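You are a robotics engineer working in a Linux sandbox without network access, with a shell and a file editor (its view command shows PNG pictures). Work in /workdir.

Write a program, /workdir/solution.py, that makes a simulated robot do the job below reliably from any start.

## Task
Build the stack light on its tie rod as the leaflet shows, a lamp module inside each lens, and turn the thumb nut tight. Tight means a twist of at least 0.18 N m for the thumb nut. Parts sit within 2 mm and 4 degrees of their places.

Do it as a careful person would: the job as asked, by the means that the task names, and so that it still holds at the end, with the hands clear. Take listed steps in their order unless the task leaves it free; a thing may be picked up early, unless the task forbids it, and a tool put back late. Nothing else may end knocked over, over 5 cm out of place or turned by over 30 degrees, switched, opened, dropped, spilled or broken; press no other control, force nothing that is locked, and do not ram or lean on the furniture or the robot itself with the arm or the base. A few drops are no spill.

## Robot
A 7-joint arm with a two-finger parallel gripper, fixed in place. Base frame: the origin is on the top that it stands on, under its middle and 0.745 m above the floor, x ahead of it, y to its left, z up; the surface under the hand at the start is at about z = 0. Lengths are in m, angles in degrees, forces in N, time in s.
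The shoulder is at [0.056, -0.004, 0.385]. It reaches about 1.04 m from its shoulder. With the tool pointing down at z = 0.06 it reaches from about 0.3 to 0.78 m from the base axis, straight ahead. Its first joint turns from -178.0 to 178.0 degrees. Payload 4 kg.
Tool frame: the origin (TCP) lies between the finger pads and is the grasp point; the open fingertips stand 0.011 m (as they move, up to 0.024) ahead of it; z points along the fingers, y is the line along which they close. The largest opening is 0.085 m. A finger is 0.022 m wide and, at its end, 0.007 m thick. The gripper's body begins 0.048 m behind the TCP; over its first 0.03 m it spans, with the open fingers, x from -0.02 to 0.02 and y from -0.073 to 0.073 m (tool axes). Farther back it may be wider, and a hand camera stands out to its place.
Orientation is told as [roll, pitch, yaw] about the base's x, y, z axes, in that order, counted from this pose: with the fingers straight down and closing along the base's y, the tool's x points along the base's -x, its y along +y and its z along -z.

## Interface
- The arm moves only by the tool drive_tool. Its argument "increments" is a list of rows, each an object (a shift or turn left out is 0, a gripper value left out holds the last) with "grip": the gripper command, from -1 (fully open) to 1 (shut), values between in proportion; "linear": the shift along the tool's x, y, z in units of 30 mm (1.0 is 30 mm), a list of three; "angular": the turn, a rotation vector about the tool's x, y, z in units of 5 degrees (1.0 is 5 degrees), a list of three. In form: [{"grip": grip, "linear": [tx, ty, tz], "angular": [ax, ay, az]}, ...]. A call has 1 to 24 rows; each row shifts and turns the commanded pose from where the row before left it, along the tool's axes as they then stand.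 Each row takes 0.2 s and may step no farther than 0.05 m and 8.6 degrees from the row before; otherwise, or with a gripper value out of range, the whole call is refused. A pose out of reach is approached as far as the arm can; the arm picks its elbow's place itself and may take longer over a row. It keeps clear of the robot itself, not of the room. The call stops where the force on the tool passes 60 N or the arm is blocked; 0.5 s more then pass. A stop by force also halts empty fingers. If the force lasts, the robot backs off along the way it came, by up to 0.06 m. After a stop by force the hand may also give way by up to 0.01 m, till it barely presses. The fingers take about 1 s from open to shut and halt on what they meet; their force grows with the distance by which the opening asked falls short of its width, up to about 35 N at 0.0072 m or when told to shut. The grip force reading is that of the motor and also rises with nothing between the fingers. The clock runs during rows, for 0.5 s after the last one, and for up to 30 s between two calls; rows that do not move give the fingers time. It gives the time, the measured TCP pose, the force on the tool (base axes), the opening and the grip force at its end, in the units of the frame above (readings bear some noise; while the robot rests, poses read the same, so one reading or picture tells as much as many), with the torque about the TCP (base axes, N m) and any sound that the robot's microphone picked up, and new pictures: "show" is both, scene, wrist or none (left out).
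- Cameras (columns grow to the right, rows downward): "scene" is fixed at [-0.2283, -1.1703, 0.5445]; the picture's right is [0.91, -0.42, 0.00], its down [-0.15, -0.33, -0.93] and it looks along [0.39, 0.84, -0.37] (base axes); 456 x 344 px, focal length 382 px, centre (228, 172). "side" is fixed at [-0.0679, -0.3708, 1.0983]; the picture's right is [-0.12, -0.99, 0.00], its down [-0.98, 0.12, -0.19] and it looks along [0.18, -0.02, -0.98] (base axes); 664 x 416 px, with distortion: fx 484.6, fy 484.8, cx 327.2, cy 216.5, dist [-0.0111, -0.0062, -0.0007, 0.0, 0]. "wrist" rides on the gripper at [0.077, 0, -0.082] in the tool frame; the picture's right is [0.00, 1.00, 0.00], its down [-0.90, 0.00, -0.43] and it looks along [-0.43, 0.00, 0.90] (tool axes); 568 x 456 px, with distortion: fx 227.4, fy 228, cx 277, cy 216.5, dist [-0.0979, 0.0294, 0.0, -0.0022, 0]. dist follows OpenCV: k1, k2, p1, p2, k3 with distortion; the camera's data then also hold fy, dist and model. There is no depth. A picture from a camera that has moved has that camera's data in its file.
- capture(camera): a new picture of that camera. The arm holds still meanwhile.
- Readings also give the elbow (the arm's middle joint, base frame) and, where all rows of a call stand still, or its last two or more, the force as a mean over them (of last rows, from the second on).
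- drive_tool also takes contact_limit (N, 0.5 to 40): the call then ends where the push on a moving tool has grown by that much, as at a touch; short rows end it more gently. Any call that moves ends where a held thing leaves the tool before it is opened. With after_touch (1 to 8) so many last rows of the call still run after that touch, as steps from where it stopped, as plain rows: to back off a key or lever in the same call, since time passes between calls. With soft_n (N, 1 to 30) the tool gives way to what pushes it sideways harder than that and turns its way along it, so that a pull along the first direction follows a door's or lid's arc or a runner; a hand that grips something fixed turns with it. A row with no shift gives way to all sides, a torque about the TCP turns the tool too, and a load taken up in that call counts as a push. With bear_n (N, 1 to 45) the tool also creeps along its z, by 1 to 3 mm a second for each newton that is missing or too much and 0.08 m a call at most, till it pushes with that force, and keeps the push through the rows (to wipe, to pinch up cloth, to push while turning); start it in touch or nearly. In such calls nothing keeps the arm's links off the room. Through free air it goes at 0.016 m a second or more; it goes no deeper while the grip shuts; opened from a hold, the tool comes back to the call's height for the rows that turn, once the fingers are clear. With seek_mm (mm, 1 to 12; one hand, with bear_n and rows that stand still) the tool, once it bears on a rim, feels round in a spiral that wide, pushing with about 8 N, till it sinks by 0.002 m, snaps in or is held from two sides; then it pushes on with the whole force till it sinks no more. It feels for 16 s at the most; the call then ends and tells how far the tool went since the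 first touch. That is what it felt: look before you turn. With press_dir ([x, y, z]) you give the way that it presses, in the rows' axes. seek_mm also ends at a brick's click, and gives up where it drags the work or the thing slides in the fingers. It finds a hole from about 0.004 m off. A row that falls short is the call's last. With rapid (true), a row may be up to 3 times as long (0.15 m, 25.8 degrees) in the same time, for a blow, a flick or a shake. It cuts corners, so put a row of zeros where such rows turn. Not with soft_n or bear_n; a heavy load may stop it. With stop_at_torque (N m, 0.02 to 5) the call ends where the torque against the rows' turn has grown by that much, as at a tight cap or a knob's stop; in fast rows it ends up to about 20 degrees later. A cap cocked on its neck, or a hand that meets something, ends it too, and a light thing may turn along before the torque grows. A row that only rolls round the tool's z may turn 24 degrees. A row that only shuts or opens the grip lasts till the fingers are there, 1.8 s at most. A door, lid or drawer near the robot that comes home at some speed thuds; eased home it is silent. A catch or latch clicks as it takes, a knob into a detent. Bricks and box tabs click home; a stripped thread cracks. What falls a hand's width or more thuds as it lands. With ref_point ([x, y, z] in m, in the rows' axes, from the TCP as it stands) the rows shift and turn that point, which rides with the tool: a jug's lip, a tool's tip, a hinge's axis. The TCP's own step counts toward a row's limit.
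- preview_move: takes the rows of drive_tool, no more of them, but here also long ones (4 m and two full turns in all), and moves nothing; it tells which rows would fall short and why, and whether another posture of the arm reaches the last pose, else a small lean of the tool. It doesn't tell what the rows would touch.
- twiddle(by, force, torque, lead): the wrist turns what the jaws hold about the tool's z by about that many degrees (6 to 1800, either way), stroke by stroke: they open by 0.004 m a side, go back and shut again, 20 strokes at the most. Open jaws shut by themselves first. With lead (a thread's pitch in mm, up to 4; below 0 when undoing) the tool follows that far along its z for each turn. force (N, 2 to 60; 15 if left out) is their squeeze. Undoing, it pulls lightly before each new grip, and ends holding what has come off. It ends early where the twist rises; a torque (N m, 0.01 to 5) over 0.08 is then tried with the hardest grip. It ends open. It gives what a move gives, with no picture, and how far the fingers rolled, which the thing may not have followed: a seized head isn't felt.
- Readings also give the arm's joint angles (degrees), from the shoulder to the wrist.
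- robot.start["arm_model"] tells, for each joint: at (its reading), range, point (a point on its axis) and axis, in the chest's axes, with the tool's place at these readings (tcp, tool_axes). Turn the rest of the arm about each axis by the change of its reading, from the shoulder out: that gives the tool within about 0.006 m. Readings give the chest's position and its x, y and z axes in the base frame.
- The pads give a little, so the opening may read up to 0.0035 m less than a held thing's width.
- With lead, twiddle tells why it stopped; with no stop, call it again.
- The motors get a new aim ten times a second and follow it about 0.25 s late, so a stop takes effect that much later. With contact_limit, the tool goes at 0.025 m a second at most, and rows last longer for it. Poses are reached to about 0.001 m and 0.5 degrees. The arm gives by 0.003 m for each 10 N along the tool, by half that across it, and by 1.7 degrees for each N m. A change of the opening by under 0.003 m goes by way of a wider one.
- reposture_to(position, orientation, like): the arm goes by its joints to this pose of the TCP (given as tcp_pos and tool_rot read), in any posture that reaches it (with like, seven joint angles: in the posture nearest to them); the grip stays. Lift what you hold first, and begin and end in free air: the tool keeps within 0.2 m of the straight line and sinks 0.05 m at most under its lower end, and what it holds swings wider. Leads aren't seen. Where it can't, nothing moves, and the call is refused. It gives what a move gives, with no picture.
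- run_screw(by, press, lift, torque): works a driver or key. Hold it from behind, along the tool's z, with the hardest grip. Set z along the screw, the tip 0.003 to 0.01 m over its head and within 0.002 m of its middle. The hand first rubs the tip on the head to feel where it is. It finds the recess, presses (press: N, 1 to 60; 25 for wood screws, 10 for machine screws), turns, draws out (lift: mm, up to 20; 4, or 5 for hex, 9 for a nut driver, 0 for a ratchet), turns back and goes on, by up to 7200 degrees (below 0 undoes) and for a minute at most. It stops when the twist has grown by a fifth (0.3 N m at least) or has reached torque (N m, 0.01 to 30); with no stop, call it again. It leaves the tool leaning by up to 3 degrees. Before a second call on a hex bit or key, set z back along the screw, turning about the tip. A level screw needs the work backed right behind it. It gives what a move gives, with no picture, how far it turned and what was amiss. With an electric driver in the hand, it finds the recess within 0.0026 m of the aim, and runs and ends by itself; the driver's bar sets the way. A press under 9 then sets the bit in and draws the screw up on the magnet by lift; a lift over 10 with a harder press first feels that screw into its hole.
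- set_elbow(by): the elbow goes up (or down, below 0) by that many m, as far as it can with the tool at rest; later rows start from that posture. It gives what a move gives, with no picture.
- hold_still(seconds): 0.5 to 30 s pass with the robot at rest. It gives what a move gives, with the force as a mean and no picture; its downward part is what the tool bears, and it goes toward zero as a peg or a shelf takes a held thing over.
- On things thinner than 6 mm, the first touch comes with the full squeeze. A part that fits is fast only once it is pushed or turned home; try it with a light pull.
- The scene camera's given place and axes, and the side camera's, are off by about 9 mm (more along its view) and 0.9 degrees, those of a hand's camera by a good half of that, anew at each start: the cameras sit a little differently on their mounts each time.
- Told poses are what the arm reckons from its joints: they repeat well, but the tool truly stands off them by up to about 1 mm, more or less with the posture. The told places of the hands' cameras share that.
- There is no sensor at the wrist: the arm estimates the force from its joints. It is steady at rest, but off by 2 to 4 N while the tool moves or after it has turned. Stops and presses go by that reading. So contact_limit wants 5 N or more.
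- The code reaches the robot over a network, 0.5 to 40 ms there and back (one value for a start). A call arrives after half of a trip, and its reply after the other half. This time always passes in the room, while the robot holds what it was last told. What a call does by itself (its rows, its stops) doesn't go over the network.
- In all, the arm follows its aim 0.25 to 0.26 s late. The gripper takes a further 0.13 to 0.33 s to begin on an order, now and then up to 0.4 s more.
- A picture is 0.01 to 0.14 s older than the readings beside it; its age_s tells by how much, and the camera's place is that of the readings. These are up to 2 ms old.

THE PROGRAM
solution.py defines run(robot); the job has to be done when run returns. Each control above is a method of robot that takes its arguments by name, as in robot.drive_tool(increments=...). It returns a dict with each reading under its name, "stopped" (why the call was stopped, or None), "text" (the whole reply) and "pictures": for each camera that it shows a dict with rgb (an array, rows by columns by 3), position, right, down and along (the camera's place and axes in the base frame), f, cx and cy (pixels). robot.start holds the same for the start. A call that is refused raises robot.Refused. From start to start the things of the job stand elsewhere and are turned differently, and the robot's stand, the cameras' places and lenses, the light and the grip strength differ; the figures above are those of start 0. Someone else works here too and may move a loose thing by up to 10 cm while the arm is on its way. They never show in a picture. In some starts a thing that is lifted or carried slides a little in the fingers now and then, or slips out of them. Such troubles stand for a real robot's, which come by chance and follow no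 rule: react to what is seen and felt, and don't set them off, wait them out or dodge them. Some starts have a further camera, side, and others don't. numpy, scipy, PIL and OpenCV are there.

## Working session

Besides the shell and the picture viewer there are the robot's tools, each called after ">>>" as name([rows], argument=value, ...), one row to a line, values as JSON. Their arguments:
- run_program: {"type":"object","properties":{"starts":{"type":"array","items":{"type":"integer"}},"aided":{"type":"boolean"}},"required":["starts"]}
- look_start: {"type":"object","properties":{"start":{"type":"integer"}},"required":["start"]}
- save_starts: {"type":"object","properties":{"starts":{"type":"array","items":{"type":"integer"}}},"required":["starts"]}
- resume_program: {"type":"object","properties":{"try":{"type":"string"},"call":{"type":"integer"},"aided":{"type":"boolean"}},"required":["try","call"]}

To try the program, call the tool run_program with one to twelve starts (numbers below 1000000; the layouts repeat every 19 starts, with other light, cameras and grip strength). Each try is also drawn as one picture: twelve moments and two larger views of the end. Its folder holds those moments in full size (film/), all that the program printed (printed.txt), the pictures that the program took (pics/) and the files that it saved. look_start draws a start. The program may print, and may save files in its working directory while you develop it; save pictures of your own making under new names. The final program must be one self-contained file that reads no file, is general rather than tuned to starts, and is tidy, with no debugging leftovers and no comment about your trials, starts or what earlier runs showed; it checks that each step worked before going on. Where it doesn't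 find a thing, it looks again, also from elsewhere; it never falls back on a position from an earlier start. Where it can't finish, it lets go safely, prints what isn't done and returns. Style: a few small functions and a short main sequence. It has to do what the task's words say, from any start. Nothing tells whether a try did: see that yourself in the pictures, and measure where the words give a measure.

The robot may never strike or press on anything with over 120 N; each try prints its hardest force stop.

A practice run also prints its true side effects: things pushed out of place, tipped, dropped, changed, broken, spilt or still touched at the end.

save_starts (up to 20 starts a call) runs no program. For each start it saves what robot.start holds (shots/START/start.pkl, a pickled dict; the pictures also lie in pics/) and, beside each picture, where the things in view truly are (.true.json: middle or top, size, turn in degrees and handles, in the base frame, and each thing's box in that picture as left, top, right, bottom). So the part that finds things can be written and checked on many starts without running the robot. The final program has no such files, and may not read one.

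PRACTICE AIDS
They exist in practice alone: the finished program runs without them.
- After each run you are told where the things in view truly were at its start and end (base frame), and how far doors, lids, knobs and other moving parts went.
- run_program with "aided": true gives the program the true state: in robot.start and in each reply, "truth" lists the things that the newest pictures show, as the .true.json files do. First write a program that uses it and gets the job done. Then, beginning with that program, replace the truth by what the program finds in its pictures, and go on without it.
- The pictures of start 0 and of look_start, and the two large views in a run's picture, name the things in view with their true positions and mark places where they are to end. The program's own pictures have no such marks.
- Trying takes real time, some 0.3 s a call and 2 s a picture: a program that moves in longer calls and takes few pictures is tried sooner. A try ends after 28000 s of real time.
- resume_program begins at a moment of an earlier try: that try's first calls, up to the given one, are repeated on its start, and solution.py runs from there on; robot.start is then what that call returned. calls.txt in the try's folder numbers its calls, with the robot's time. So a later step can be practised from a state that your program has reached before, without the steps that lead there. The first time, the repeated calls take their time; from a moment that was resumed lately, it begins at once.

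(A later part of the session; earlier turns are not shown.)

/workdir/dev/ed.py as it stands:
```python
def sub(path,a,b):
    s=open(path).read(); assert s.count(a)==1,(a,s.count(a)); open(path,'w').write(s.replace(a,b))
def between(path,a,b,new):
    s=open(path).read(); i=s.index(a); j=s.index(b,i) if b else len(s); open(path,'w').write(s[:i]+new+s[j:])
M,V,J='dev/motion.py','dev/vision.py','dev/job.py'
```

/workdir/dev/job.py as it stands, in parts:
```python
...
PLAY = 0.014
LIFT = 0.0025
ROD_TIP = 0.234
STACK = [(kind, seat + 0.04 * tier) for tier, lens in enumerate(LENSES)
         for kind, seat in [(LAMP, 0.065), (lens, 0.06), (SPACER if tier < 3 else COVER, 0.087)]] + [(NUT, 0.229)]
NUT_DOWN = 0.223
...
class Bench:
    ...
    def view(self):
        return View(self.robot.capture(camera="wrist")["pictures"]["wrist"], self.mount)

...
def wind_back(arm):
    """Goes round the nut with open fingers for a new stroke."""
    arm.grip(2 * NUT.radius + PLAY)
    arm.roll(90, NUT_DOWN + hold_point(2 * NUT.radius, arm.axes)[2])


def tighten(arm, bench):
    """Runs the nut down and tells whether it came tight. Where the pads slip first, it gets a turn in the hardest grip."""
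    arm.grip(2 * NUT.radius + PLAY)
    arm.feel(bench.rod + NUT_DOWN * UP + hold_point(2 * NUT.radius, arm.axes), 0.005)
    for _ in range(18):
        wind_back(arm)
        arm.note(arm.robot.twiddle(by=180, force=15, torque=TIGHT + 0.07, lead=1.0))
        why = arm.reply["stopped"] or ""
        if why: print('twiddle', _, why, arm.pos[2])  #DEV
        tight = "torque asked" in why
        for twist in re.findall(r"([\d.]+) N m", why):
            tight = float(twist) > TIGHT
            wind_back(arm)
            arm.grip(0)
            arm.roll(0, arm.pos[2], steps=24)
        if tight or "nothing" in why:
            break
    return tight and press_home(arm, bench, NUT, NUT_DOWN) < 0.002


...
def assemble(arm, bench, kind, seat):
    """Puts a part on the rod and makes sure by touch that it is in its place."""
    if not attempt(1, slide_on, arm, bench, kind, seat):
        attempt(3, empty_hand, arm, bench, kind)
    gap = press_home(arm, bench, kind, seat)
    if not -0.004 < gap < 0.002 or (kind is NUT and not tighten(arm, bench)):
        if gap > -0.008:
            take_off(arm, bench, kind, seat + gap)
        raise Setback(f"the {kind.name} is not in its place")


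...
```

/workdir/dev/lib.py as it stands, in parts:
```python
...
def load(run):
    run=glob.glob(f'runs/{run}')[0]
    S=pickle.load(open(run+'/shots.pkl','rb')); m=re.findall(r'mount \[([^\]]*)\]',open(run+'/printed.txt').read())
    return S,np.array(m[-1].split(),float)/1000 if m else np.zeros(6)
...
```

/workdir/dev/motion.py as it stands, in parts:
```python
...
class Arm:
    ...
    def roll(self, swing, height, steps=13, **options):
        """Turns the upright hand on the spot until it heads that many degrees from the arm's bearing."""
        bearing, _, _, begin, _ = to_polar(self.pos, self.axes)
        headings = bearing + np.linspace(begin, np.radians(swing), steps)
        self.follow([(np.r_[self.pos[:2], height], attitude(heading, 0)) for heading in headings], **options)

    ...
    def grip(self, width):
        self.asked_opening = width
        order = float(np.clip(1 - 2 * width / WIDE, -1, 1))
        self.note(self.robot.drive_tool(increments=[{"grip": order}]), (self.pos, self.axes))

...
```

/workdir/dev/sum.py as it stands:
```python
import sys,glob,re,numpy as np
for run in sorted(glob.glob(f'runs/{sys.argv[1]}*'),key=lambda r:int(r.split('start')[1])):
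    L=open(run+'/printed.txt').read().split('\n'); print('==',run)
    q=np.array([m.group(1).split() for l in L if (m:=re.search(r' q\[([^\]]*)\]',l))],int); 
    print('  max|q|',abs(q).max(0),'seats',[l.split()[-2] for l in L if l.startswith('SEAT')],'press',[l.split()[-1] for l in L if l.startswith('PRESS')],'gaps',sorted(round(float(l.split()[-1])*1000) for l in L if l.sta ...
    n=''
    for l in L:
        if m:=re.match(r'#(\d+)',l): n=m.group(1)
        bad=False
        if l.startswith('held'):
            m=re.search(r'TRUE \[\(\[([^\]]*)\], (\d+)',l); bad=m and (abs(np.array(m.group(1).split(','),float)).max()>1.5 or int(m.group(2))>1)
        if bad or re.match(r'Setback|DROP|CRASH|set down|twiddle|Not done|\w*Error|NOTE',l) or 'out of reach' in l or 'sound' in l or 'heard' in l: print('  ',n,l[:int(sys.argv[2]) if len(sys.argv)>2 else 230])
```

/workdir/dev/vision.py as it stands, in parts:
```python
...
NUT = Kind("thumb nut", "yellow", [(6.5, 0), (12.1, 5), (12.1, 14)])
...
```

```bash
cd /workdir && cp solution.py old/solution_036.py; python3 dev/sum.py 036 170
```

```text
== runs/036_start7
  max|q| [ 93  81  44 138 176  99 132] seats ['0.2', '-0.4', '-0.4', '0.3', '-0.2', '-0.5', '-0.5', '-0.8', '-0.7', '-0.5', '-0.8', '-0.1', '0.5'] press ['0.1', '-0.5', '-0.2', '-0.0', '-0.2', '-0.3', '-0.1', '-0.6', '-0.6', '-0.1', '-0.6', '-0.2', '0.2', '0.3'] gaps [-36, -27, 4, 5] refused 14
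   534 twiddle 11 the twist at the wrist rose to the torque asked for 0.249
== runs/036_start10
  max|q| [ 69  88  47 134 161 107 130] seats ['0.0', '-1.1', '-0.2', '0.0', '-0.3', '-1.1', '0.0', '-0.5', '-1.3', '-0.8', '-0.2', '0.0', '0.5'] press ['-0.2', '-1.1', '-9.4', '-0.8', '-0.2', '-0.5', '-0.5', '-0.2', '-0.9', '-0.6', '-0.2', '-0.8', '-0.2', '0.2', '0.1'] gaps [4, 7, 7, 7] refused 0
   118 Setback: the arm was held up on its way
   129 Setback: the tier spacer is not in its place
   487 twiddle 11 the twist at the wrist rose to the torque asked for 0.2489
== runs/036_start13
  max|q| [118  77  50 138 152  97 129] seats ['0.0', '-0.1', '0.0', '-0.1', '0.2', '-0.4', '-0.2', '-0.4', '-0.6', '-0.7', '-0.6', '-0.2', '0.2'] press ['0.6', '-0.0', '0.0', '0.6', '-0.1', '-0.2', '0.2', '-0.3', '-0.3', '-0.1', '-0.6', '0.0', '0.2', '0.2'] gaps [5, 6, 7, 7] refused 0
   503 twiddle 11 the twist at the wrist rose to the torque asked for 0.2488
== runs/036_start15
  max|q| [ 87  86  42 137 140 106 131] seats ['-0.1', '0.3', '0.9', '-0.3', '0.0', '-0.3', '-0.3', '-0.3', '-1.4', '-0.6', '-0.4', '-0.5', '-0.1'] press ['0.9', '0.5', '0.6', '0.9', '0.4', '0.3', '0.7', '0.1', '-10.1', '0.3', '0.4', '0.1', '0.5', '0.6', '0.7'] gaps [-2, -2, -1, 3] refused 2
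   323 Setback: the arm was held up on its way
   335 Setback: the tier spacer is not in its place
   539 twiddle 11 the twist at the wrist rose to the torque asked for 0.2486
== runs/036_start17
  max|q| [ 99  88  44 138 174 106 132] seats ['-0.3', '-0.1', '2.5', '1.9', '1.1', '-0.4', '0.0', '0.1', '-0.2', '-0.3', '-0.4', '-0.2', '3.0', '-0.3', '-0.8', '0.5'] press ['0.9', '0.1', '0.0', '0.8', '0.1', '0.4', '0.6', '-0.1', '0.0', '0.6', '-0.3', '0.5', '0.5', '0.3'] gaps [8, 8, 8, 9] refused 19
   351 held top cover [ 0.7 -0.4  0. ] 0.42 -0.09 TRUE [([2.0, 0.0, 0.0], 0)]
   438 twiddle 12 the twist at the wrist rose to the torque asked for 0.2497
== runs/036_start20
  max|q| [101  92  46 137 162  99 132] seats ['-0.4', '0.1', '1.8', '1.7', '1.6', '0.2', '0.2', '-0.2', '-0.4', '3.2', '-0.2', '1.1', '-0.4', '2.4', '-0.2', '-0.3', '0.7'] press ['0.4', '-0.2', '-0.2', '0.5', '-11.3', '-0.0', '0.1', '0.3', '-0.1', '-0.5', '-0.0', '-0.4', '0.2', '0.2', '0.4'] gaps [3, 4, 7, 8] refused 18
   58 held lamp module [0.3 0.2 0. ] 0.28 -0.71 TRUE [([-2.0, -1.0, 1.0], 0)]
   153 held lamp module [0.9 0.1 0. ] 0.28 -0.74 TRUE [([-2.0, 0.0, 1.0], 0)]
   173 Setback: the arm was held up on its way
   183 Setback: the green lens is not in its place
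   245 held lamp module [0.9 0.4 0. ] 0.29 -0.57 TRUE [([-2.0, -0.0, 0.0], 0)]
   329 held tier spacer [1.5 0.4 0. ] 0.52 -0.81 TRUE [([0.0, -0.0, -1.0], 2)]
   437 held thumb nut [-0.1 -0.1  0. ] 0.37 -0.92 TRUE [([-2.0, 1.0, -0.0], 0)]
   492 twiddle 11 the twist at the wrist rose to the torque asked for 0.2492
== runs/036_start22
  max|q| [132  83  50 138 142  92 127] seats ['0.0', '-0.1', '-0.2', '-0.1', '0.3', '0.0', '-0.2', '-0.2', '0.0', '-0.4', '-0.4', '-0.6', '0.4'] press ['0.4', '-0.3', '-0.3', '0.2', '-0.3', '-0.2', '-0.1', '-0.3', '-0.6', '-0.1', '-0.5', '0.2', '-0.0', '0.4'] gaps [4, 6, 7, 8] refused 0
   379 set down thumb nut [-0.068 -0.476  0.   ] 0.9 0.011953694815476536
   463 twiddle 11 the twist at the wrist rose to the torque asked for 0.2477
== runs/036_start26
  max|q| [ 93  81  45 138 175  99 132] seats ['0.6', '-0.3', '0.3', '-1.6', '0.1', '-0.2', '83.6', '-0.7', '-0.5', '-0.7', '-0.3', '5.2', '0.7', '-0.6', '0.7'] press ['0.1', '-0.3', '-0.4', '0.4', '-0.3', '-0.3', '0.2', '-0.5', '-0.5', '-0.0', '-0.8', '0.0', '-0.2', '-0.3'] gaps [-32, -27, -26, 4] refused 15
   58 held lamp module [ 0.3 -0.1  0. ] 0.27 -0.57 TRUE [([-0.0, 0.0, 1.0], 2)]
   139 held lamp module [-2.3 -0.1  0. ] 0.27 -0.12 TRUE [([-3.0, -0.0, 3.0], 1)]
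   213 held tier spacer [1.7 0.  0. ] 0.46 -0.75 TRUE [([2.0, -1.0, 0.0], 0)]
   416 held red lens [-4.6 -0.   0. ] 0.45 -0.8 TRUE [([-4.0, 0.0, -1.0], 2)]
   419 held red lens [-2.5  1.2  0. ] 0.12 0.03 TRUE [([-5.0, -1.0, -1.0], 3)]
   544 twiddle 11 the twist at the wrist rose to the torque asked for 0.2493
== runs/036_start31
  max|q| [ 76  87  63 137 175 105 134] seats ['0.1', '0.0', '-0.7', '-0.8', '-0.2', '0.1', '-0.9', '-0.2', '0.2', '-0.9', '-0.9', '-0.3', '0.8'] press ['-0.1', '-0.7', '-0.8', '-0.0', '-0.4', '-0.5', '-0.3', '-0.8', '-0.8', '-0.3', '-0.9', '0.0', '0.3', '0.4'] gaps [1, 4, 5, 5] refused 0
   263 held lamp module [-0.5 -1.1  0. ] 0.31 -0.33 TRUE [([-2.0, 1.0, 1.0], 0)]
   464 held thumb nut [-1.  -1.3  0. ] 0.4 -0.45 TRUE [([-2.0, 0.0, -0.0], 0)]
   519 twiddle 11 the twist at the wrist rose to the torque asked for 0.2495
== runs/036_start32
  max|q| [117  77  50 138 152  97 129] seats ['-0.3', '-0.1', '0.0', '-0.3', '4.9', '1.7', '1.7', '0.2', '-0.1', '-0.3', '-0.6', '-0.3', '-0.1', '-0.6', '1.0'] press ['0.4', '-0.3', '-0.2', '0.3', '-0.1', '-0.4', '0.1', '-0.4', '-0.3', '-0.0', '-0.5', '0.2', '0.2', '0.4'] gaps [5, 5, 6, 7] refused 0
   180 held green lens [-4.2 -0.1  0. ] 0.52 -0.79 TRUE [([-3.0, -1.0, -2.0], 3)]
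   183 held green lens [ 8.1 -0.1  0. ] 0.0 0.0 TRUE [([-3.0, -1.0, -2.0], 5)]
   187 held green lens [-2.1 -0.   0. ] 0.23 -1.41 TRUE [([-3.0, -1.0, -2.0], 0)]
   191 held green lens [-2. -0.  0.] 0.25 -1.49 TRUE [([-3.0, -0.0, -2.0], 0)]
   526 twiddle 11 the twist at the wrist rose to the torque asked for 0.2491
== runs/036_start33
  max|q| [ 56  87  46 135 157  93 130] seats ['-0.7', '0.0', '2.1', '1.6', '2.1', '124.6', '0.1', '-0.6', '3.3', '3.4', '3.3', '-0.5', '4.4', '0.3', '1.7', '0.0', '44.9', '0.0', '0.2', '-0.8', '0.2'] press ['1.1', '0.4', '0.6', '1.1', '0.5', '0.6', '1.1', '0.4', '0.2', '0.8', '0.4', '1.2', '1.2', '1.5'] gaps [6, 9, 11, 11] refused 0
   62 held lamp module [-1.   0.8  0. ] 0.0 1.49 TRUE [([-3.0, -1.0, 1.0], 0)]
   102 held white lens [-0.2  1.4  0. ] 0.0 1.23 TRUE [([-2.0, -1.0, -0.0], 0)]
   126 held tier spacer [0.3 1.  0. ] 0.48 0.39 TRUE [([-2.0, -1.0, 1.0], 0)]
   129 held tier spacer [-0.8  1.3  0. ] 0.17 1.02 TRUE [([-2.0, -1.0, 2.0], 0)]
   133 held tier spacer [-2.2  1.9  0. ] 0.0 1.81 TRUE [([-2.0, -1.0, 1.0], 1)]
   137 held tier spacer [-1.5  1.4  0. ] 0.0 1.34 TRUE [([-3.0, -1.0, 2.0], 1)]
   159 held lamp module [0.2 0.7 0. ] 0.26 0.32 TRUE [([-2.0, -1.0, -0.0], 0)]
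   189 held green lens [0.6 0.7 0. ] 0.45 0.68 TRUE [([-2.0, -1.0, 1.0], 0)]
   219 held tier spacer [-0.   0.9  0. ] 0.28 -0.31 TRUE [([-2.0, -1.0, 1.0], 0)]
   223 held tier spacer [0.  1.1 0. ] 0.29 -0.35 TRUE [([-2.0, -2.0, -0.0], 1)]
   227 held tier spacer [-0.   0.7  0. ] 0.29 -0.26 TRUE [([-2.0, -1.0, -0.0], 0)]
   273 held yellow lens [0.7 0.9 0. ] 0.47 -0.1 TRUE [([-1.0, -2.0, -1.0], 0)]
   276 held yellow lens [0.7 0.7 0. ] 0.32 -0.17 TRUE [([-1.0, -2.0, -0.0], 0)]
   304 held tier spacer [0.6 1.  0. ] 0.41 -0.35 TRUE [([-2.0, -1.0, 0.0], 0)]
   384 held top cover [0.6 0.9 0. ] 0.47 0.53 TRUE [([-2.0, -1.0, 1.0], 0)]
   414 held thumb nut [-0.1  0.6  0. ] 0.38 -0.82 TRUE [([-2.0, -0.0, -0.0], 0)]
   469 twiddle 11 the twist at the wrist rose to the torque asked for 0.2485
== runs/036_start34
  max|q| [ 86  86  46 138 140 106 131] seats ['0.4', '0.0', '-0.1', '-0.1', '-0.2', '-0.4', '-0.4', '-0.3', '-0.8', '-0.5', '-0.4', '-0.7', '4.1', '-3.1'] press ['0.3', '-0.2', '-0.1', '0.3', '-0.2', '-0.3', '0.1', '-0.4', '-0.5', '-0.0', '-0.6', '-0.2', '0.2', '0.5'] gaps [-2, -2, 3, 5] refused 2
   392 held thumb nut [2.9 0.9 0. ] 0.33 -1.34 TRUE [([0.0, 0.0, -4.0], 0)]
   395 held thumb nut [2.3 0.8 0. ] 0.33 -1.2 TRUE [([0.0, 0.0, -4.0], 0)]
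   451 twiddle 11 the twist at the wrist rose to the torque asked for 0.2492
```

```bash
cd /workdir && grep -h "twiddle t" runs/036_start10/printed.txt | cut -c1-420 | tail -3; for r in runs/036_*; do echo $r $(grep -h "twiddle t" $r/printed.txt | grep -oP "rolled[^0-9]*\K[0-9.]+" | tr '\n' ' ') ; done
```

```text
runs/036_start10
runs/036_start13
runs/036_start15
runs/036_start17
runs/036_start20
runs/036_start22
runs/036_start26
runs/036_start31
runs/036_start32
runs/036_start33
runs/036_start34
runs/036_start7
```

View /workdir/runs/036_start33/film.png

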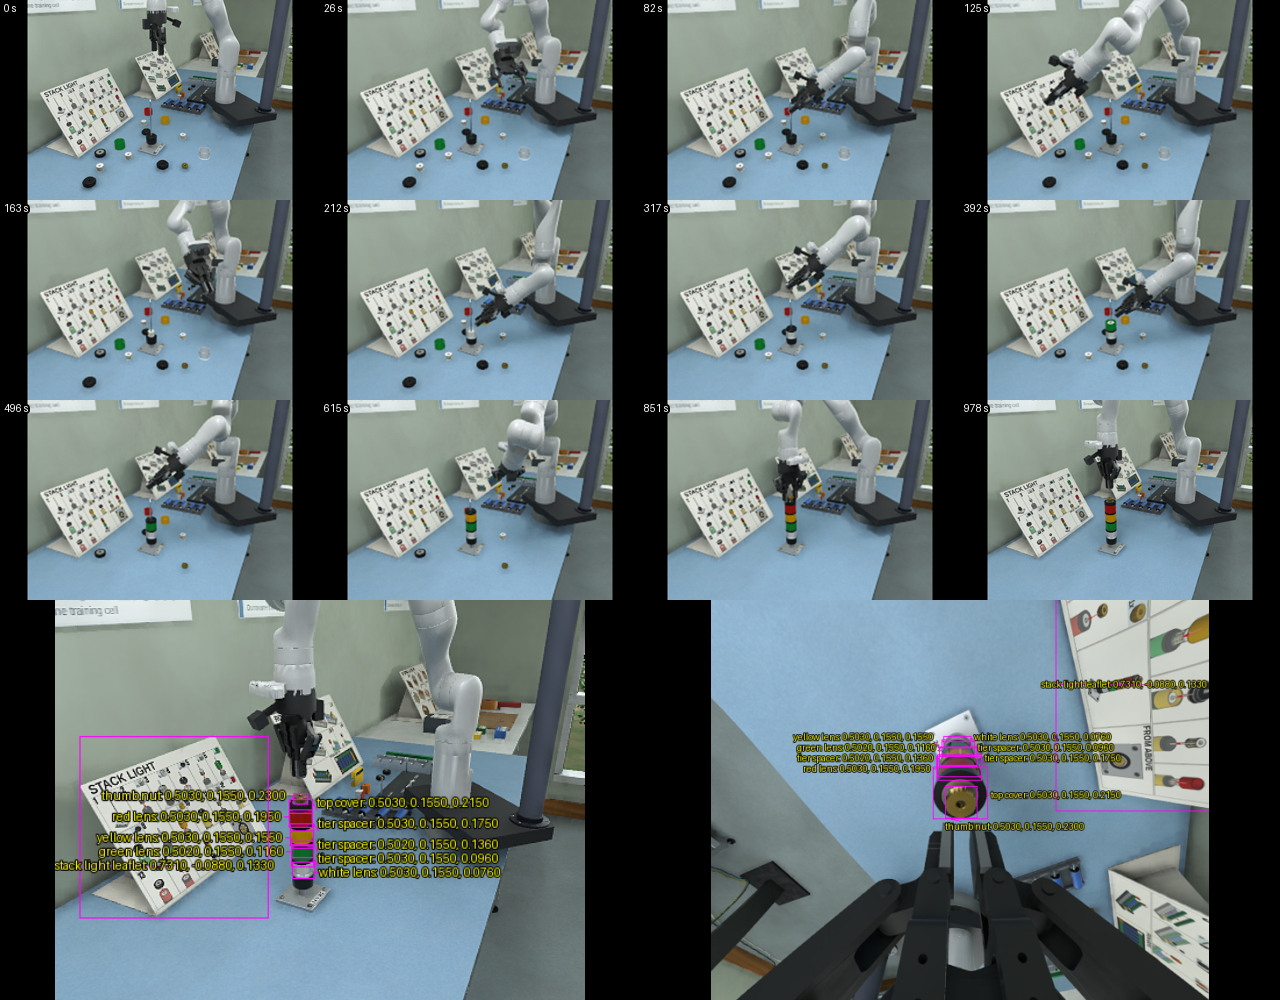

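```bash
cd /workdir && grep -h "tighten t" runs/036_start10/printed.txt | cut -c1-520 | tail -3; tail -32 runs/036_start10/calls.txt | cut -c1-200 | head -30
```

```text
#481 attempt/assemble/tighten t943.2 p[502.8 156.1 248.3] F[0.9 1.0 1.5] o38.4 g0 q[28 31 13 96 -8 54 -83]  {'fingers rolled': '180.0', 'strokes': '2'} T[-0.3, 0.0, -0.02]
#484 attempt/assemble/tighten t957.2 p[503.0 154.2 248.9] F[1.3 1.3 1.4] o38.4 g0 q[26 31 11 96 -7 54 -84]  {'fingers rolled': '180.0', 'strokes': '2'} T[-0.27, 0.03, 0.05]
#487 attempt/assemble/tighten t979.9 p[502.6 155.5 248.9] F[0.3 -0.5 2.2] o38.4 g0 q[7 32 -19 95 13 54 -1] STOP {'fingers rolled': '128.0', 'strokes': '3'} T[0.03, -0.1, 0.03]
464 861.1 s drive_tool
465 864.6 s drive_tool
466 874.2 s twiddle
467 874.9 s drive_tool
468 878.4 s drive_tool
469 887.9 s twiddle
470 888.7 s drive_tool
471 892.1 s drive_tool
472 901.7 s twiddle
473 902.5 s drive_tool
474 906.1 s drive_tool
475 915.7 s twiddle
476 916.4 s drive_tool
477 919.8 s drive_tool
478 929.4 s twiddle
479 930.1 s drive_tool
480 933.6 s drive_tool
481 943.2 s twiddle
482 943.9 s drive_tool
483 947.3 s drive_tool
484 957.2 s twiddle
485 958.0 s drive_tool
486 961.4 s drive_tool
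487 979.9 s twiddle
488 980.6 s drive_tool
489 981.7 s drive_tool
490 982.6 s drive_tool
491 984.1 s reposture_to
492 985.7 s drive_tool
493 987.2 s drive_tool
```

```bash
cd /workdir && cat > dev/nut.py <<'E'
import sys,glob,re
for run in sorted(glob.glob(f'runs/{sys.argv[1]}*'),key=lambda r:int(r.split('start')[1])):
    t=open(run+'/printed.txt').read(); R=re.findall(r"'fingers rolled': '([-\d.]+)', 'strokes': '(\d+)'",t)
    g=max(map(int,re.findall(r' g(\d+) q',t)))
    print(run,'grip',g,'total',150+sum(float(a) for a,_ in R),R[-3:])
E
python3 dev/nut.py 036; python3 dev/nut.py 035
```

```text
runs/036_start7 grip 25 total 2282.0 [('180.0', '2'), ('180.0', '2'), ('152.0', '3')]
runs/036_start10 grip 21 total 2258.0 [('180.0', '2'), ('180.0', '2'), ('128.0', '3')]
runs/036_start13 grip 26 total 2273.0 [('180.0', '2'), ('180.0', '2'), ('143.0', '3')]
runs/036_start15 grip 22 total 2282.0 [('180.0', '2'), ('180.0', '2'), ('152.0', '3')]
runs/036_start17 grip 44 total 2312.0 [('180.0', '2'), ('180.0', '2'), ('2.0', '2')]
runs/036_start20 grip 40 total 2301.0 [('180.0', '2'), ('180.0', '2'), ('171.0', '3')]
runs/036_start22 grip 32 total 2282.0 [('180.0', '2'), ('180.0', '2'), ('152.0', '3')]
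runs/036_start26 grip 31 total 2282.0 [('180.0', '2'), ('180.0', '2'), ('152.0', '3')]
runs/036_start31 grip 38 total 2258.0 [('180.0', '2'), ('180.0', '2'), ('128.0', '3')]
runs/036_start32 grip 24 total 2282.0 [('180.0', '2'), ('180.0', '2'), ('152.0', '3')]
runs/036_start33 grip 40 total 2282.0 [('180.0', '2'), ('180.0', '2'), ('152.0', '3')]
runs/036_start34 grip 20 total 2258.0 [('180.0', '2'), ('180.0', '2'), ('128.0', '3')]
runs/035_start18 grip 21 total 150 []
runs/035_start19 grip 37 total 2282.0 [('180.0', '2'), ('180.0', '2'), ('152.0', '3')]
runs/035_start21 grip 28 total 150 []
runs/035_start23 grip 33 total 150 []
runs/035_start24 grip 31 total 150 []
runs/035_start25 grip 29 total 2282.0 [('180.0', '2'), ('180.0', '2'), ('152.0', '3')]
runs/035_start27 grip 36 total 150 []
runs/035_start28 grip 25 total 2282.0 [('180.0', '2'), ('180.0', '2'), ('152.0', '3')]
runs/035_start29 grip 27 total 150 []
runs/035_start30 grip 42 total 2312.0 [('180.0', '2'), ('180.0', '2'), ('2.0', '2')]
```

```bash
cd /workdir && python3 - <<'E'
exec(open('dev/ed.py').read())
sub(J,"press_home(arm, bench, NUT, NUT_DOWN) < 0.002","press_home(arm, bench, NUT, NUT_DOWN) < PROUD")
sub(J,"if not -0.004 < gap < 0.002 or","if not -0.004 < gap < PROUD or")
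sub(J,"LIFT = 0.0025\n","LIFT = 0.0025\nPROUD = 0.0025\n")
E
cat > dev/gauge.py <<'E'


_press = press_home
def press_home(arm, bench, kind, seat):
    if seat == NUT_DOWN:
        def yaw():
            bench.view(); return [t['turn'] if 'turn' in t else t for t in arm.robot.truth or [] if 'nut' in t['name']]
        wind_back(arm); print('GAUGE start', yaw())
        for k in range(6):
            arm.grip(0); t0 = arm.robot.hold_still(seconds=1.0)['torque'][2]
            arm.roll(75 - 15 * k, arm.pos[2], steps=6); t1 = [arm.reply['torque'][2]] + [arm.robot.hold_still(seconds=0.5)['torque'][2] for _ in range(3)]
            arm.grip(2 * NUT.radius + PLAY); t2 = [arm.reply['torque'][2]] + [arm.robot.hold_still(seconds=0.5)['torque'][2] for _ in range(3)]
            print('GAUGE', k, t0, t1, t2, round(np.mean(t1) - np.mean(t2), 3), yaw())
    return _press(arm, bench, kind, seat)
E
python3 - <<'E'
import pickle
S=pickle.load(open('/workdir/runs/036_start10/shots.pkl','rb')); print(S[-1]['truth'][-2])
E
```

```text
{'name': 'thumb nut', 'centre': [0.502, 0.155, 0.261], 'size': [0.026, 0.026, 0.014], 'yaw': 46.0, 'tilt': 0, 'foot_top_z': [0.253, 0.268]}
```

```bash
cd /workdir && sed -i "s/t\['turn'\] if 'turn' in t else t for/t['yaw'] for/" dev/gauge.py && sed -i 's/^DROP_SHARE = .*/DROP_SHARE = 0.45/' dev/drop.py && cat dev/motion.py dev/vision.py dev/job.py dev/spy.py dev/gauge.py dev/drop.py > solution.py && python3 -c "import solution"
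```

```text
(no output)
```

>>> run_program(starts=[1,2,4,5,6,8,10,11,16,17,30,34], aided=true)

```text
start 1: the program ran to its end; ended at 1263 s after 703 calls; force stops 0; side effects: none; picture: runs/037_start1/film.png
truly, at the start (base frame, m): lamp module middle [0.247, 0.779, 0.011], turned -110.0 degrees; white lens middle [0.032, 0.407, 0.016], turned -135.0 degrees; tier spacer middle [0.228, 0.639, 0.009], turned -134.0 degrees; lamp module middle [0.387, 0.518, 0.011], turned -142.0 degrees; green lens middle [0.363, 0.307, 0.016], turned 64.0 degrees; tier spacer middle [0.249, 0.344, 0.009], turned -109.0 degrees; lamp module middle [0.243, 0.549, 0.011], turned -150.0 degrees; yellow lens middle [0.11, 0.481, 0.016], turned -77.0 degrees; tier spacer middle [0.205, 0.174, 0.009], turned 153.0 degrees; lamp module middle [0.34, 0.384, 0.011], turned -132.0 degrees; red lens middle [0.138, 0.318, 0.016], turned 46.0 degrees; top cover middle [0.402, 0.631, 0.009], turned -99.0 degrees; thumb nut middle [0.408, 0.195, 0.007], turned -147.0 degrees
truly, at the end (base frame, m): lamp module middle [0.246, 0.465, 0.076], turned -110.0 degrees; white lens middle [0.246, 0.465, 0.076], turned 103.0 degrees; tier spacer middle [0.246, 0.466, 0.096], turned -145.0 degrees; lamp module middle [0.246, 0.466, 0.155], turned -91.0 degrees; green lens middle [0.246, 0.466, 0.116], turned 80.0 degrees; tier spacer middle [0.246, 0.466, 0.136], turned -75.0 degrees; lamp module middle [0.246, 0.465, 0.195], turned -115.0 degrees; yellow lens middle [0.246, 0.466, 0.155], turned -71.0 degrees; tier spacer middle [0.247, 0.466, 0.175], turned -80.0 degrees; lamp module middle [0.246, 0.466, 0.116], turned -137.0 degrees; red lens middle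 [0.246, 0.466, 0.195], turned 121.0 degrees; top cover middle [0.246, 0.465, 0.215], turned -86.0 degrees; thumb nut middle [0.246, 0.465, 0.23], turned 69.0 degrees; stack light leaflet middle [0.573, 0.414, 0.133], turned -87.0 degrees

start 2: the program ran to its end; ended at 1360 s after 815 calls; force stops 0; side effects: tower lamp on the floor; tower lens yellow on the floor; picture: runs/037_start2/film.png
truly, at the start (base frame, m): lamp module middle [0.13, -0.597, 0.011], turned -32.0 degrees; white lens middle [0.188, -0.823, 0.016], turned 70.0 degrees; tier spacer middle [0.424, -0.379, 0.009], turned -111.0 degrees; lamp module middle [0.284, -0.654, 0.011], turned -34.0 degrees; green lens middle [0.271, -0.553, 0.016], turned -141.0 degrees; tier spacer middle [0.352, -0.611, 0.009], turned 87.0 degrees; lamp module middle [0.218, -0.336, 0.011], turned -170.0 degrees; yellow lens middle [0.097, -0.496, 0.016], turned -153.0 degrees; tier spacer middle [0.194, -0.636, 0.009], turned 98.0 degrees; lamp module middle [0.265, -0.362, 0.011], turned 9.0 degrees; red lens middle [0.372, -0.46, 0.016], turned 45.0 degrees; top cover middle [0.12, -0.394, 0.009], turned -100.0 degrees; thumb nut middle [0.355, -0.378, 0.007], turned 135.0 degrees
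truly, at the end (base frame, m): lamp module middle [0.13, -0.597, 0.011], turned -32.0 degrees; white lens middle [0.246, -0.485, 0.076], turned 84.0 degrees; tier spacer middle [0.247, -0.485, 0.114], turned 33.0 degrees; lamp module middle [-0.089, -0.767, -0.734], turned -83.0 degrees; green lens middle [0.117, -0.519, 0.023], turned -74.0 degrees; tier spacer middle [0.246, -0.484, 0.096], turned 150.0 degrees; lamp module middle [0.247, -0.485, 0.076], turned -165.0 degrees; yellow lens middle [-0.571, -0.719, -0.722], turned -39.0 degrees; tier spacer middle [0.098, -0.525, 0.023], turned 105.0 degrees; lamp module middle [0.16, -0.51, 0.011], turned -166.0 degrees; red lens middle [0.373, -0.459, 0.016], turned 45.0 degrees; top cover middle [0.12, -0.394, 0.009], turned -100.0 degrees; thumb nut middle [0.355, -0.378, 0.007], turned 135.0 degrees; stack light leaflet middle [0.574, -0.48, 0.133], turned -89.0 degrees

start 4: the program ran to its end; ended at 1322 s after 732 calls; force stops 0; side effects: none; picture: runs/037_start4/film.png
truly, at the start (base frame, m): lamp module middle [0.311, 0.608, 0.011], turned -104.0 degrees; white lens middle [0.282, 0.214, 0.016], turned 19.0 degrees; tier spacer middle [0.268, 0.508, 0.009], turned -125.0 degrees; lamp module middle [0.326, 0.352, 0.011], turned -75.0 degrees; green lens middle [0.357, 0.033, 0.016], turned -84.0 degrees; tier spacer middle [0.177, 0.106, 0.009], turned 117.0 degrees; lamp module middle [0.33, 0.677, 0.011], turned 12.0 degrees; yellow lens middle [0.079, 0.518, 0.016], turned -159.0 degrees; tier spacer middle [0.36, 0.27, 0.009], turned 93.0 degrees; lamp module middle [0.395, 0.501, 0.011], turned 149.0 degrees; red lens middle [0.172, 0.452, 0.016], turned 175.0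 degrees; top cover middle [0.195, 0.263, 0.009], turned 24.0 degrees; thumb nut middle [0.379, 0.394, 0.007], turned 143.0 degrees
truly, at the end (base frame, m): lamp module middle [0.246, 0.365, 0.076], turned -94.0 degrees; white lens middle [0.246, 0.365, 0.076], turned 29.0 degrees; tier spacer middle [0.247, 0.365, 0.096], turned -123.0 degrees; lamp module middle [0.245, 0.364, 0.195], turned 179.0 degrees; green lens middle [0.247, 0.365, 0.116], turned 1.0 degrees; tier spacer middle [0.246, 0.365, 0.175], turned -51.0 degrees; lamp module middle [0.246, 0.365, 0.155], turned -28.0 degrees; yellow lens middle [0.246, 0.365, 0.155], turned 87.0 degrees; tier spacer middle [0.247, 0.365, 0.136], turned 171.0 degrees; lamp module middle [0.247, 0.365, 0.116], turned 175.0 degrees; red lens middle [0.246, 0.364, 0.195], turned -153.0 degrees; top cover middle [0.246, 0.364, 0.214], turned -157.0 degrees; thumb nut middle [0.246, 0.365, 0.23], turned -54.0 degrees; stack light leaflet middle [0.576, 0.37, 0.133], turned -90.0 degrees

start 5: the program ran to its end; ended at 855 s after 496 calls; force stops 0; side effects: tower lens white on the floor; picture: runs/037_start5/film.png
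truly, at the start (base frame, m): lamp module middle [0.349, -0.553, 0.011], turned -102.0 degrees; white lens middle [0.195, -0.596, 0.016], turned 49.0 degrees; tier spacer middle [0.39, -0.397, 0.009], turned -69.0 degrees; lamp module middle [0.279, -0.561, 0.011], turned -74.0 degrees; green lens middle [0.408, -0.62, 0.016], turned -95.0 degrees; tier spacer middle [0.183, -0.424, 0.009], turned 95.0 degrees; lamp module middle [0.206, -0.241, 0.011], turned -126.0 degrees; yellow lens middle [0.08, -0.644, 0.016], turned 134.0 degrees; tier spacer middle [0.293, -0.653, 0.009], turned -179.0 degrees; lamp module middle [0.221, -0.346, 0.011], turned 154.0 degrees; red lens middle [0.199, -0.807, 0.016], turned 7.0 degrees; top cover middle [0.31, -0.369, 0.009], turned -117.0 degrees; thumb nut middle [0.064, -0.448, 0.007], turned 174.0 degrees
truly, at the end (base frame, m): lamp module middle [0.427, -0.637, 0.014], turned 165.0 degrees; white lens middle [-0.367, -0.338, -0.722], turned 103.0 degrees; tier spacer middle [0.39, -0.397, 0.009], turned -69.0 degrees; lamp module middle [0.279, -0.561, 0.011], turned -74.0 degrees; green lens middle [0.426, -0.641, 0.016], turned -120.0 degrees; tier spacer middle [0.183, -0.424, 0.009], turned 95.0 degrees; lamp module middle [0.206, -0.241, 0.011], turned -126.0 degrees; yellow lens middle [0.08, -0.644, 0.016], turned 134.0 degrees; tier spacer middle [0.293, -0.653, 0.009], turned -179.0 degrees; lamp module middle [0.247, -0.485, 0.076], turned 154.0 degrees; red lens middle [0.211, -0.857, 0.016], turned -8.0 degrees; top cover middle [0.31, -0.369, 0.009], turned -117.0 degrees; thumb nut middle [0.064, -0.448, 0.007], turned 174.0 degrees; stack light leaflet middle [0.577, -0.547, 0.133], turned -92.0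 degrees

start 6: the program ran to its end; ended at 1294 s after 726 calls; force stops 0; side effects: none; picture: runs/037_start6/film.png
truly, at the start (base frame, m): lamp module middle [0.398, -0.112, 0.011], turned 149.0 degrees; white lens middle [0.327, -0.281, 0.016], turned -108.0 degrees; tier spacer middle [0.391, 0.116, 0.009], turned 170.0 degrees; lamp module middle [0.408, -0.019, 0.011], turned -130.0 degrees; green lens middle [0.779, -0.271, 0.016], turned 96.0 degrees; tier spacer middle [0.361, -0.2, 0.009], turned -52.0 degrees; lamp module middle [0.336, -0.028, 0.011], turned -124.0 degrees; yellow lens middle [0.568, -0.337, 0.016], turned 85.0 degrees; tier spacer middle [0.63, -0.259, 0.009], turned -37.0 degrees; lamp module middle [0.558, 0.061, 0.011], turned -117.0 degrees; red lens middle [0.601, -0.025, 0.016], turned -147.0 degrees; top cover middle [0.305, -0.118, 0.009], turned -129.0 degrees; thumb nut middle [0.479, -0.264, 0.007], turned 119.0 degrees; stack light leaflet middle [0.713, 0.092, 0.133], turned -45.0 degrees
truly, at the end (base frame, m): lamp module middle [0.482, -0.133, 0.076], turned 167.0 degrees; white lens middle [0.482, -0.133, 0.076], turned -91.0 degrees; tier spacer middle [0.482, -0.134, 0.136], turned 150.0 degrees; lamp module middle [0.482, -0.134, 0.116], turned -131.0 degrees; green lens middle [0.482, -0.134, 0.116], turned 36.0 degrees; tier spacer middle [0.482, -0.133, 0.096], turned -27.0 degrees; lamp module middle [0.482, -0.133, 0.195], turned 118.0 degrees; yellow lens middle [0.482, -0.134, 0.155], turned 13.0 degrees; tier spacer middle [0.482, -0.133, 0.175], turned -100.0 degrees; lamp module middle [0.482, -0.134, 0.155], turned 152.0 degrees; red lens middle [0.482, -0.133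, 0.195], turned -179.0 degrees; top cover middle [0.482, -0.134, 0.215], turned -99.0 degrees; thumb nut middle [0.482, -0.134, 0.23], turned 8.0 degrees; stack light leaflet middle [0.713, 0.092, 0.133], turned -45.0 degrees

start 8: the program ran to its end; ended at 1008 s after 592 calls; force stops 0; side effects: none; picture: runs/037_start8/film.png
truly, at the start (base frame, m): lamp module middle [0.418, 0.262, 0.011], turned 42.0 degrees; white lens middle [0.459, -0.043, 0.016], turned 109.0 degrees; tier spacer middle [0.454, 0.145, 0.009], turned -5.0 degrees; lamp module middle [0.044, 0.381, 0.011], turned -82.0 degrees; green lens middle [0.633, 0.295, 0.016], turned 89.0 degrees; tier spacer middle [0.641, 0.192, 0.009], turned 9.0 degrees; lamp module middle [0.331, 0.386, 0.011], turned -85.0 degrees; yellow lens middle [0.304, 0.059, 0.016], turned 139.0 degrees; tier spacer middle [0.553, 0.264, 0.009], turned -72.0 degrees; lamp module middle [0.154, 0.242, 0.011], turned -147.0 degrees; red lens middle [0.52, 0.352, 0.016], turned 35.0 degrees; top cover middle [0.142, 0.347, 0.009], turned -148.0 degrees; thumb nut middle [0.336, 0.3, 0.007], turned -173.0 degrees
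truly, at the end (base frame, m): lamp module middle [0.335, 0.195, 0.116], turned -97.0 degrees; white lens middle [0.336, 0.196, 0.076], turned 179.0 degrees; tier spacer middle [0.454, 0.145, 0.009], turned -5.0 degrees; lamp module middle [0.044, 0.381, 0.011], turned -82.0 degrees; green lens middle [0.336, 0.195, 0.116], turned 24.0 degrees; tier spacer middle [0.336, 0.195, 0.096], turned -19.0 degrees; lamp module middle [0.335, 0.195, 0.076], turned 125.0 degrees; yellow lens middle [0.122, 0.058, 0.023], turned -83.0 degrees; tier spacer middle [0.336, 0.195, 0.136], turned -142.0 degrees; lamp module middle [0.334, 0.196, 0.156], turned -85.0 degrees; red lens middle [0.52, 0.352, 0.016], turned 35.0 degrees; top cover middle [0.142, 0.347, 0.009], turned -148.0 degrees; thumb nut middle [0.336, 0.3, 0.007], turned -173.0 degrees; stack light leaflet middle [0.353, 0.526, 0.133], turned -1.0 degrees

start 10: the program ran to its end; ended at 1005 s after 555 calls; force stops 0; side effects: none; picture: runs/037_start10/film.png
truly, at the start (base frame, m): lamp module middle [0.341, 0.133, 0.011], turned 17.0 degrees; white lens middle [0.546, 0.072, 0.016], turned 52.0 degrees; tier spacer middle [0.619, 0.212, 0.009], turned -140.0 degrees; lamp module middle [0.714, 0.281, 0.011], turned -70.0 degrees; green lens middle [0.61, 0.113, 0.016], turned -156.0 degrees; tier spacer middle [0.497, -0.149, 0.009], turned -42.0 degrees; lamp module middle [0.728, 0.175, 0.011], turned -76.0 degrees; yellow lens middle [0.532, 0.259, 0.016], turned 54.0 degrees; tier spacer middle [0.494, -0.011, 0.009], turned 32.0 degrees; lamp module middle [0.759, 0.383, 0.011], turned 34.0 degrees; red lens middle [0.402, 0.078, 0.016], turned 81.0 degrees; top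 cover middle [0.411, 0.247, 0.009], turned 86.0 degrees; thumb nut middle [0.644, 0.285, 0.007], turned 52.0 degrees; stack light leaflet middle [0.739, -0.019, 0.133], turned -135.0 degrees
truly, at the end (base frame, m): lamp module middle [0.503, 0.155, 0.155], turned 107.0 degrees; white lens middle [0.503, 0.155, 0.076], turned -16.0 degrees; tier spacer middle [0.503, 0.155, 0.096], turned -111.0 degrees; lamp module middle [0.805, 0.27, 0.014], turned 97.0 degrees; green lens middle [0.503, 0.155, 0.116], turned -81.0 degrees; tier spacer middle [0.503, 0.156, 0.136], turned -76.0 degrees; lamp module middle [0.503, 0.155, 0.076], turned -57.0 degrees; yellow lens middle [0.502, 0.155, 0.156], turned 36.0 degrees; tier spacer middle [0.503, 0.155, 0.176], turned -28.0 degrees; lamp module middle [0.503, 0.155, 0.116], turned 39.0 degrees; red lens middle [0.402, 0.078, 0.016], turned 81.0 degrees; top cover middle [0.411, 0.247, 0.009], turned 86.0 degrees; thumb nut middle [0.644, 0.285, 0.007], turned 52.0 degrees; stack light leaflet middle [0.739, -0.019, 0.133], turned -135.0 degrees

start 11: the program ran to its end; ended at 1043 s after 557 calls; force stops 0; side effects: none; picture: runs/037_start11/film.png
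truly, at the start (base frame, m): lamp module middle [0.293, -0.271, 0.011], turned 175.0 degrees; white lens middle [0.124, -0.324, 0.016], turned -31.0 degrees; tier spacer middle [0.358, -0.201, 0.009], turned 108.0 degrees; lamp module middle [0.209, -0.294, 0.011], turned -94.0 degrees; green lens middle [0.078, -0.488, 0.016], turned 163.0 degrees; tier spacer middle [0.162, -0.533, 0.009], turned -136.0 degrees; lamp module middle [0.295, -0.364, 0.011], turned 116.0 degrees; yellow lens middle [0.331, -0.454, 0.016], turned 164.0 degrees; tier spacer middle [0.3, -0.706, 0.009], turned 38.0 degrees; lamp module middle [0.381, -0.571, 0.011], turned -20.0 degrees; red lens middle [0.316, -0.562, 0.016], turned 161.0 degrees; top cover middle [0.365, -0.357, 0.009], turned 174.0 degrees; thumb nut middle [-0.009, -0.537, 0.007], turned -141.0 degrees
truly, at the end (base frame, m): lamp module middle [0.195, -0.435, 0.076], turned 177.0 degrees; white lens middle [0.196, -0.435, 0.076], turned -10.0 degrees; tier spacer middle [0.196, -0.435, 0.136], turned 122.0 degrees; lamp module middle [0.196, -0.435, 0.155], turned -88.0 degrees; green lens middle [0.196, -0.435, 0.116], turned 114.0 degrees; tier spacer middle [0.196, -0.435, 0.175], turned 146.0 degrees; lamp module middle [0.196, -0.435, 0.116], turned 101.0 degrees; yellow lens middle [0.196, -0.435, 0.155], turned 143.0 degrees; tier spacer middle [0.196, -0.436, 0.096], turned 24.0 degrees; lamp module middle [0.196, -0.435, 0.195], turned -128.0 degrees; red lens middle [0.196, -0.435, 0.195], turned 136.0 degrees; top cover middle [0.196, -0.435, 0.215], turned 78.0 degrees; thumb nut middle [0.196, -0.435, 0.23], turned 84.0 degrees; stack light leaflet middle [0.516, -0.463, 0.133], turned -90.0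 degrees

start 16: the program ran to its end; ended at 1498 s after 850 calls; force stops 0; side effects: none; picture: runs/037_start16/film.png
truly, at the start (base frame, m): lamp module middle [0.011, -0.464, 0.011], turned 147.0 degrees; white lens middle [0.305, -0.55, 0.016], turned -156.0 degrees; tier spacer middle [0.199, -0.503, 0.009], turned 43.0 degrees; lamp module middle [0.069, -0.341, 0.011], turned 132.0 degrees; green lens middle [0.22, -0.674, 0.016], turned 111.0 degrees; tier spacer middle [0.066, -0.235, 0.009], turned 140.0 degrees; lamp module middle [0.304, -0.137, 0.011], turned -34.0 degrees; yellow lens middle [0.141, -0.633, 0.016], turned 128.0 degrees; tier spacer middle [0.297, -0.372, 0.009], turned -51.0 degrees; lamp module middle [0.222, -0.288, 0.011], turned 77.0 degrees; red lens middle [-0.052, -0.475, 0.016], turned 171.0 degrees; top cover middle [0.28, -0.27, 0.009], turned -173.0 degrees; thumb nut middle [0.087, -0.442, 0.007], turned 87.0 degrees; stack light leaflet middle [0.473, -0.403, 0.133], turned -92.0 degrees
truly, at the end (base frame, m): lamp module middle [0.145, -0.385, 0.076], turned -133.0 degrees; white lens middle [0.146, -0.385, 0.076], turned -148.0 degrees; tier spacer middle [0.146, -0.385, 0.136], turned 92.0 degrees; lamp module middle [0.146, -0.385, 0.195], turned 17.0 degrees; green lens middle [0.146, -0.386, 0.116], turned 31.0 degrees; tier spacer middle [0.146, -0.386, 0.096], turned 175.0 degrees; lamp module middle [0.146, -0.385, 0.155], turned -34.0 degrees; yellow lens middle [0.146, -0.385, 0.155], turned 59.0 degrees; tier spacer middle [0.146, -0.385, 0.175], turned 124.0 degrees; lamp module middle [0.146, -0.386, 0.116], turned 87.0 degrees; red lens middle [0.146, -0.385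, 0.195], turned -123.0 degrees; top cover middle [0.146, -0.385, 0.214], turned 156.0 degrees; thumb nut middle [0.146, -0.385, 0.23], turned -44.0 degrees; stack light leaflet middle [0.473, -0.403, 0.133], turned -92.0 degrees

start 17: the program ran to its end; ended at 1293 s after 840 calls; force stops 0; side effects: none; picture: runs/037_start17/film.png
truly, at the start (base frame, m): lamp module middle [0.133, 0.623, 0.011], turned 123.0 degrees; white lens middle [0.217, 0.577, 0.016], turned 39.0 degrees; tier spacer middle [0.096, 0.468, 0.009], turned -161.0 degrees; lamp module middle [0.384, 0.324, 0.011], turned 177.0 degrees; green lens middle [0.193, 0.351, 0.016], turned 177.0 degrees; tier spacer middle [0.056, 0.309, 0.009], turned 161.0 degrees; lamp module middle [0.417, 0.708, 0.011], turned 33.0 degrees; yellow lens middle [0.263, 0.329, 0.016], turned -73.0 degrees; tier spacer middle [0.395, 0.476, 0.009], turned -91.0 degrees; lamp module middle [0.342, 0.621, 0.011], turned 123.0 degrees; red lens middle [0.401, 0.158, 0.016], turned -123.0 degrees; top cover middle [0.283, 0.787, 0.009], turned 150.0 degrees; thumb nut middle [0.28, 0.631, 0.007], turned -177.0 degrees
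truly, at the end (base frame, m): lamp module middle [0.246, 0.465, 0.155], turned 92.0 degrees; white lens middle [0.246, 0.465, 0.076], turned 36.0 degrees; tier spacer middle [0.245, 0.466, 0.176], turned -50.0 degrees; lamp module middle [0.246, 0.465, 0.195], turned -164.0 degrees; green lens middle [0.245, 0.466, 0.116], turned -110.0 degrees; tier spacer middle [0.245, 0.466, 0.136], turned -94.0 degrees; lamp module middle [0.247, 0.465, 0.076], turned 47.0 degrees; yellow lens middle [0.246, 0.466, 0.156], turned -44.0 degrees; tier spacer middle [0.246, 0.465, 0.096], turned -11.0 degrees; lamp module middle [0.246, 0.465, 0.116], turned 136.0 degrees; red lens middle [0.373, 0.082, 0.023], turned 94.0 degrees; top cover middle [0.283, 0.787, 0.009], turned 150.0 degrees; thumb nut middle [0.28, 0.631, 0.007], turned -177.0 degrees; stack light leaflet middle [0.56, 0.504, 0.133], turned -93.0 degrees

start 30: the program ran to its end; ended at 1441 s after 785 calls; force stops 0; side effects: none; picture: runs/037_start30/film.png
truly, at the start (base frame, m): lamp module middle [0.293, -0.271, 0.011], turned 175.0 degrees; white lens middle [0.125, -0.324, 0.016], turned -31.0 degrees; tier spacer middle [0.358, -0.201, 0.009], turned 108.0 degrees; lamp module middle [0.209, -0.294, 0.011], turned -94.0 degrees; green lens middle [0.078, -0.488, 0.016], turned 163.0 degrees; tier spacer middle [0.162, -0.533, 0.009], turned -136.0 degrees; lamp module middle [0.295, -0.364, 0.011], turned 116.0 degrees; yellow lens middle [0.331, -0.453, 0.016], turned 164.0 degrees; tier spacer middle [0.3, -0.705, 0.009], turned 38.0 degrees; lamp module middle [0.381, -0.571, 0.011], turned -19.0 degrees; red lens middle [0.316, -0.562, 0.016], turned 161.0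 degrees; top cover middle [0.365, -0.357, 0.009], turned 174.0 degrees; thumb nut middle [-0.009, -0.537, 0.007], turned -141.0 degrees
truly, at the end (base frame, m): lamp module middle [0.196, -0.436, 0.076], turned 171.0 degrees; white lens middle [0.196, -0.434, 0.076], turned -4.0 degrees; tier spacer middle [0.196, -0.434, 0.096], turned 89.0 degrees; lamp module middle [0.196, -0.434, 0.195], turned 111.0 degrees; green lens middle [0.196, -0.435, 0.116], turned 113.0 degrees; tier spacer middle [0.196, -0.434, 0.175], turned 143.0 degrees; lamp module middle [0.196, -0.435, 0.155], turned 107.0 degrees; yellow lens middle [0.196, -0.434, 0.155], turned 53.0 degrees; tier spacer middle [0.196, -0.435, 0.136], turned 48.0 degrees; lamp module middle [0.196, -0.435, 0.116], turned -121.0 degrees; red lens middle [0.195, -0.434, 0.195], turned 133.0 degrees; top cover middle [0.196, -0.434, 0.214], turned 135.0 degrees; thumb nut middle [0.196, -0.435, 0.23], turned 68.0 degrees; stack light leaflet middle [0.517, -0.463, 0.133], turned -90.0 degrees

start 34: the program ran to its end; ended at 1272 s after 767 calls; force stops 0; side effects: none; picture: runs/037_start34/film.png
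truly, at the start (base frame, m): lamp module middle [0.678, 0.092, 0.011], turned -136.0 degrees; white lens middle [0.462, 0.1, 0.016], turned -40.0 degrees; tier spacer middle [0.443, 0.299, 0.009], turned -13.0 degrees; lamp module middle [0.559, 0.305, 0.011], turned -86.0 degrees; green lens middle [0.725, -0.001, 0.016], turned 79.0 degrees; tier spacer middle [0.805, 0.262, 0.009], turned 154.0 degrees; lamp module middle [0.294, 0.286, 0.011], turned -5.0 degrees; yellow lens middle [0.588, 0.171, 0.016], turned 74.0 degrees; tier spacer middle [0.536, 0.371, 0.009], turned 158.0 degrees; lamp module middle [0.68, 0.146, 0.011], turned 65.0 degrees; red lens middle [0.557, 0.064, 0.016], turned 159.0 degrees; top cover middle [0.37, 0.074, 0.009], turned 105.0 degrees; thumb nut middle [0.638, 0.275, 0.007], turned 10.0 degrees
truly, at the end (base frame, m): lamp module middle [0.59, 0.176, 0.013], turned -84.0 degrees; white lens middle [0.485, 0.196, 0.076], turned -118.0 degrees; tier spacer middle [0.485, 0.196, 0.096], turned -17.0 degrees; lamp module middle [0.485, 0.196, 0.116], turned -81.0 degrees; green lens middle [0.485, 0.196, 0.116], turned 125.0 degrees; tier spacer middle [0.484, 0.196, 0.136], turned 144.0 degrees; lamp module middle [0.486, 0.196, 0.076], turned -156.0 degrees; yellow lens middle [0.591, 0.173, 0.016], turned 72.0 degrees; tier spacer middle [0.536, 0.371, 0.009], turned 158.0 degrees; lamp module middle [0.486, 0.196, 0.156], turned 25.0 degrees; red lens middle [0.557, 0.064, 0.016], turned 159.0 degrees; top cover middle [0.37, 0.074, 0.009], turned 105.0 degrees; thumb nut middle [0.638, 0.275, 0.007], turned 10.0 degrees; stack light leaflet middle [0.49, 0.523, 0.133], turned 2.0 degrees
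```

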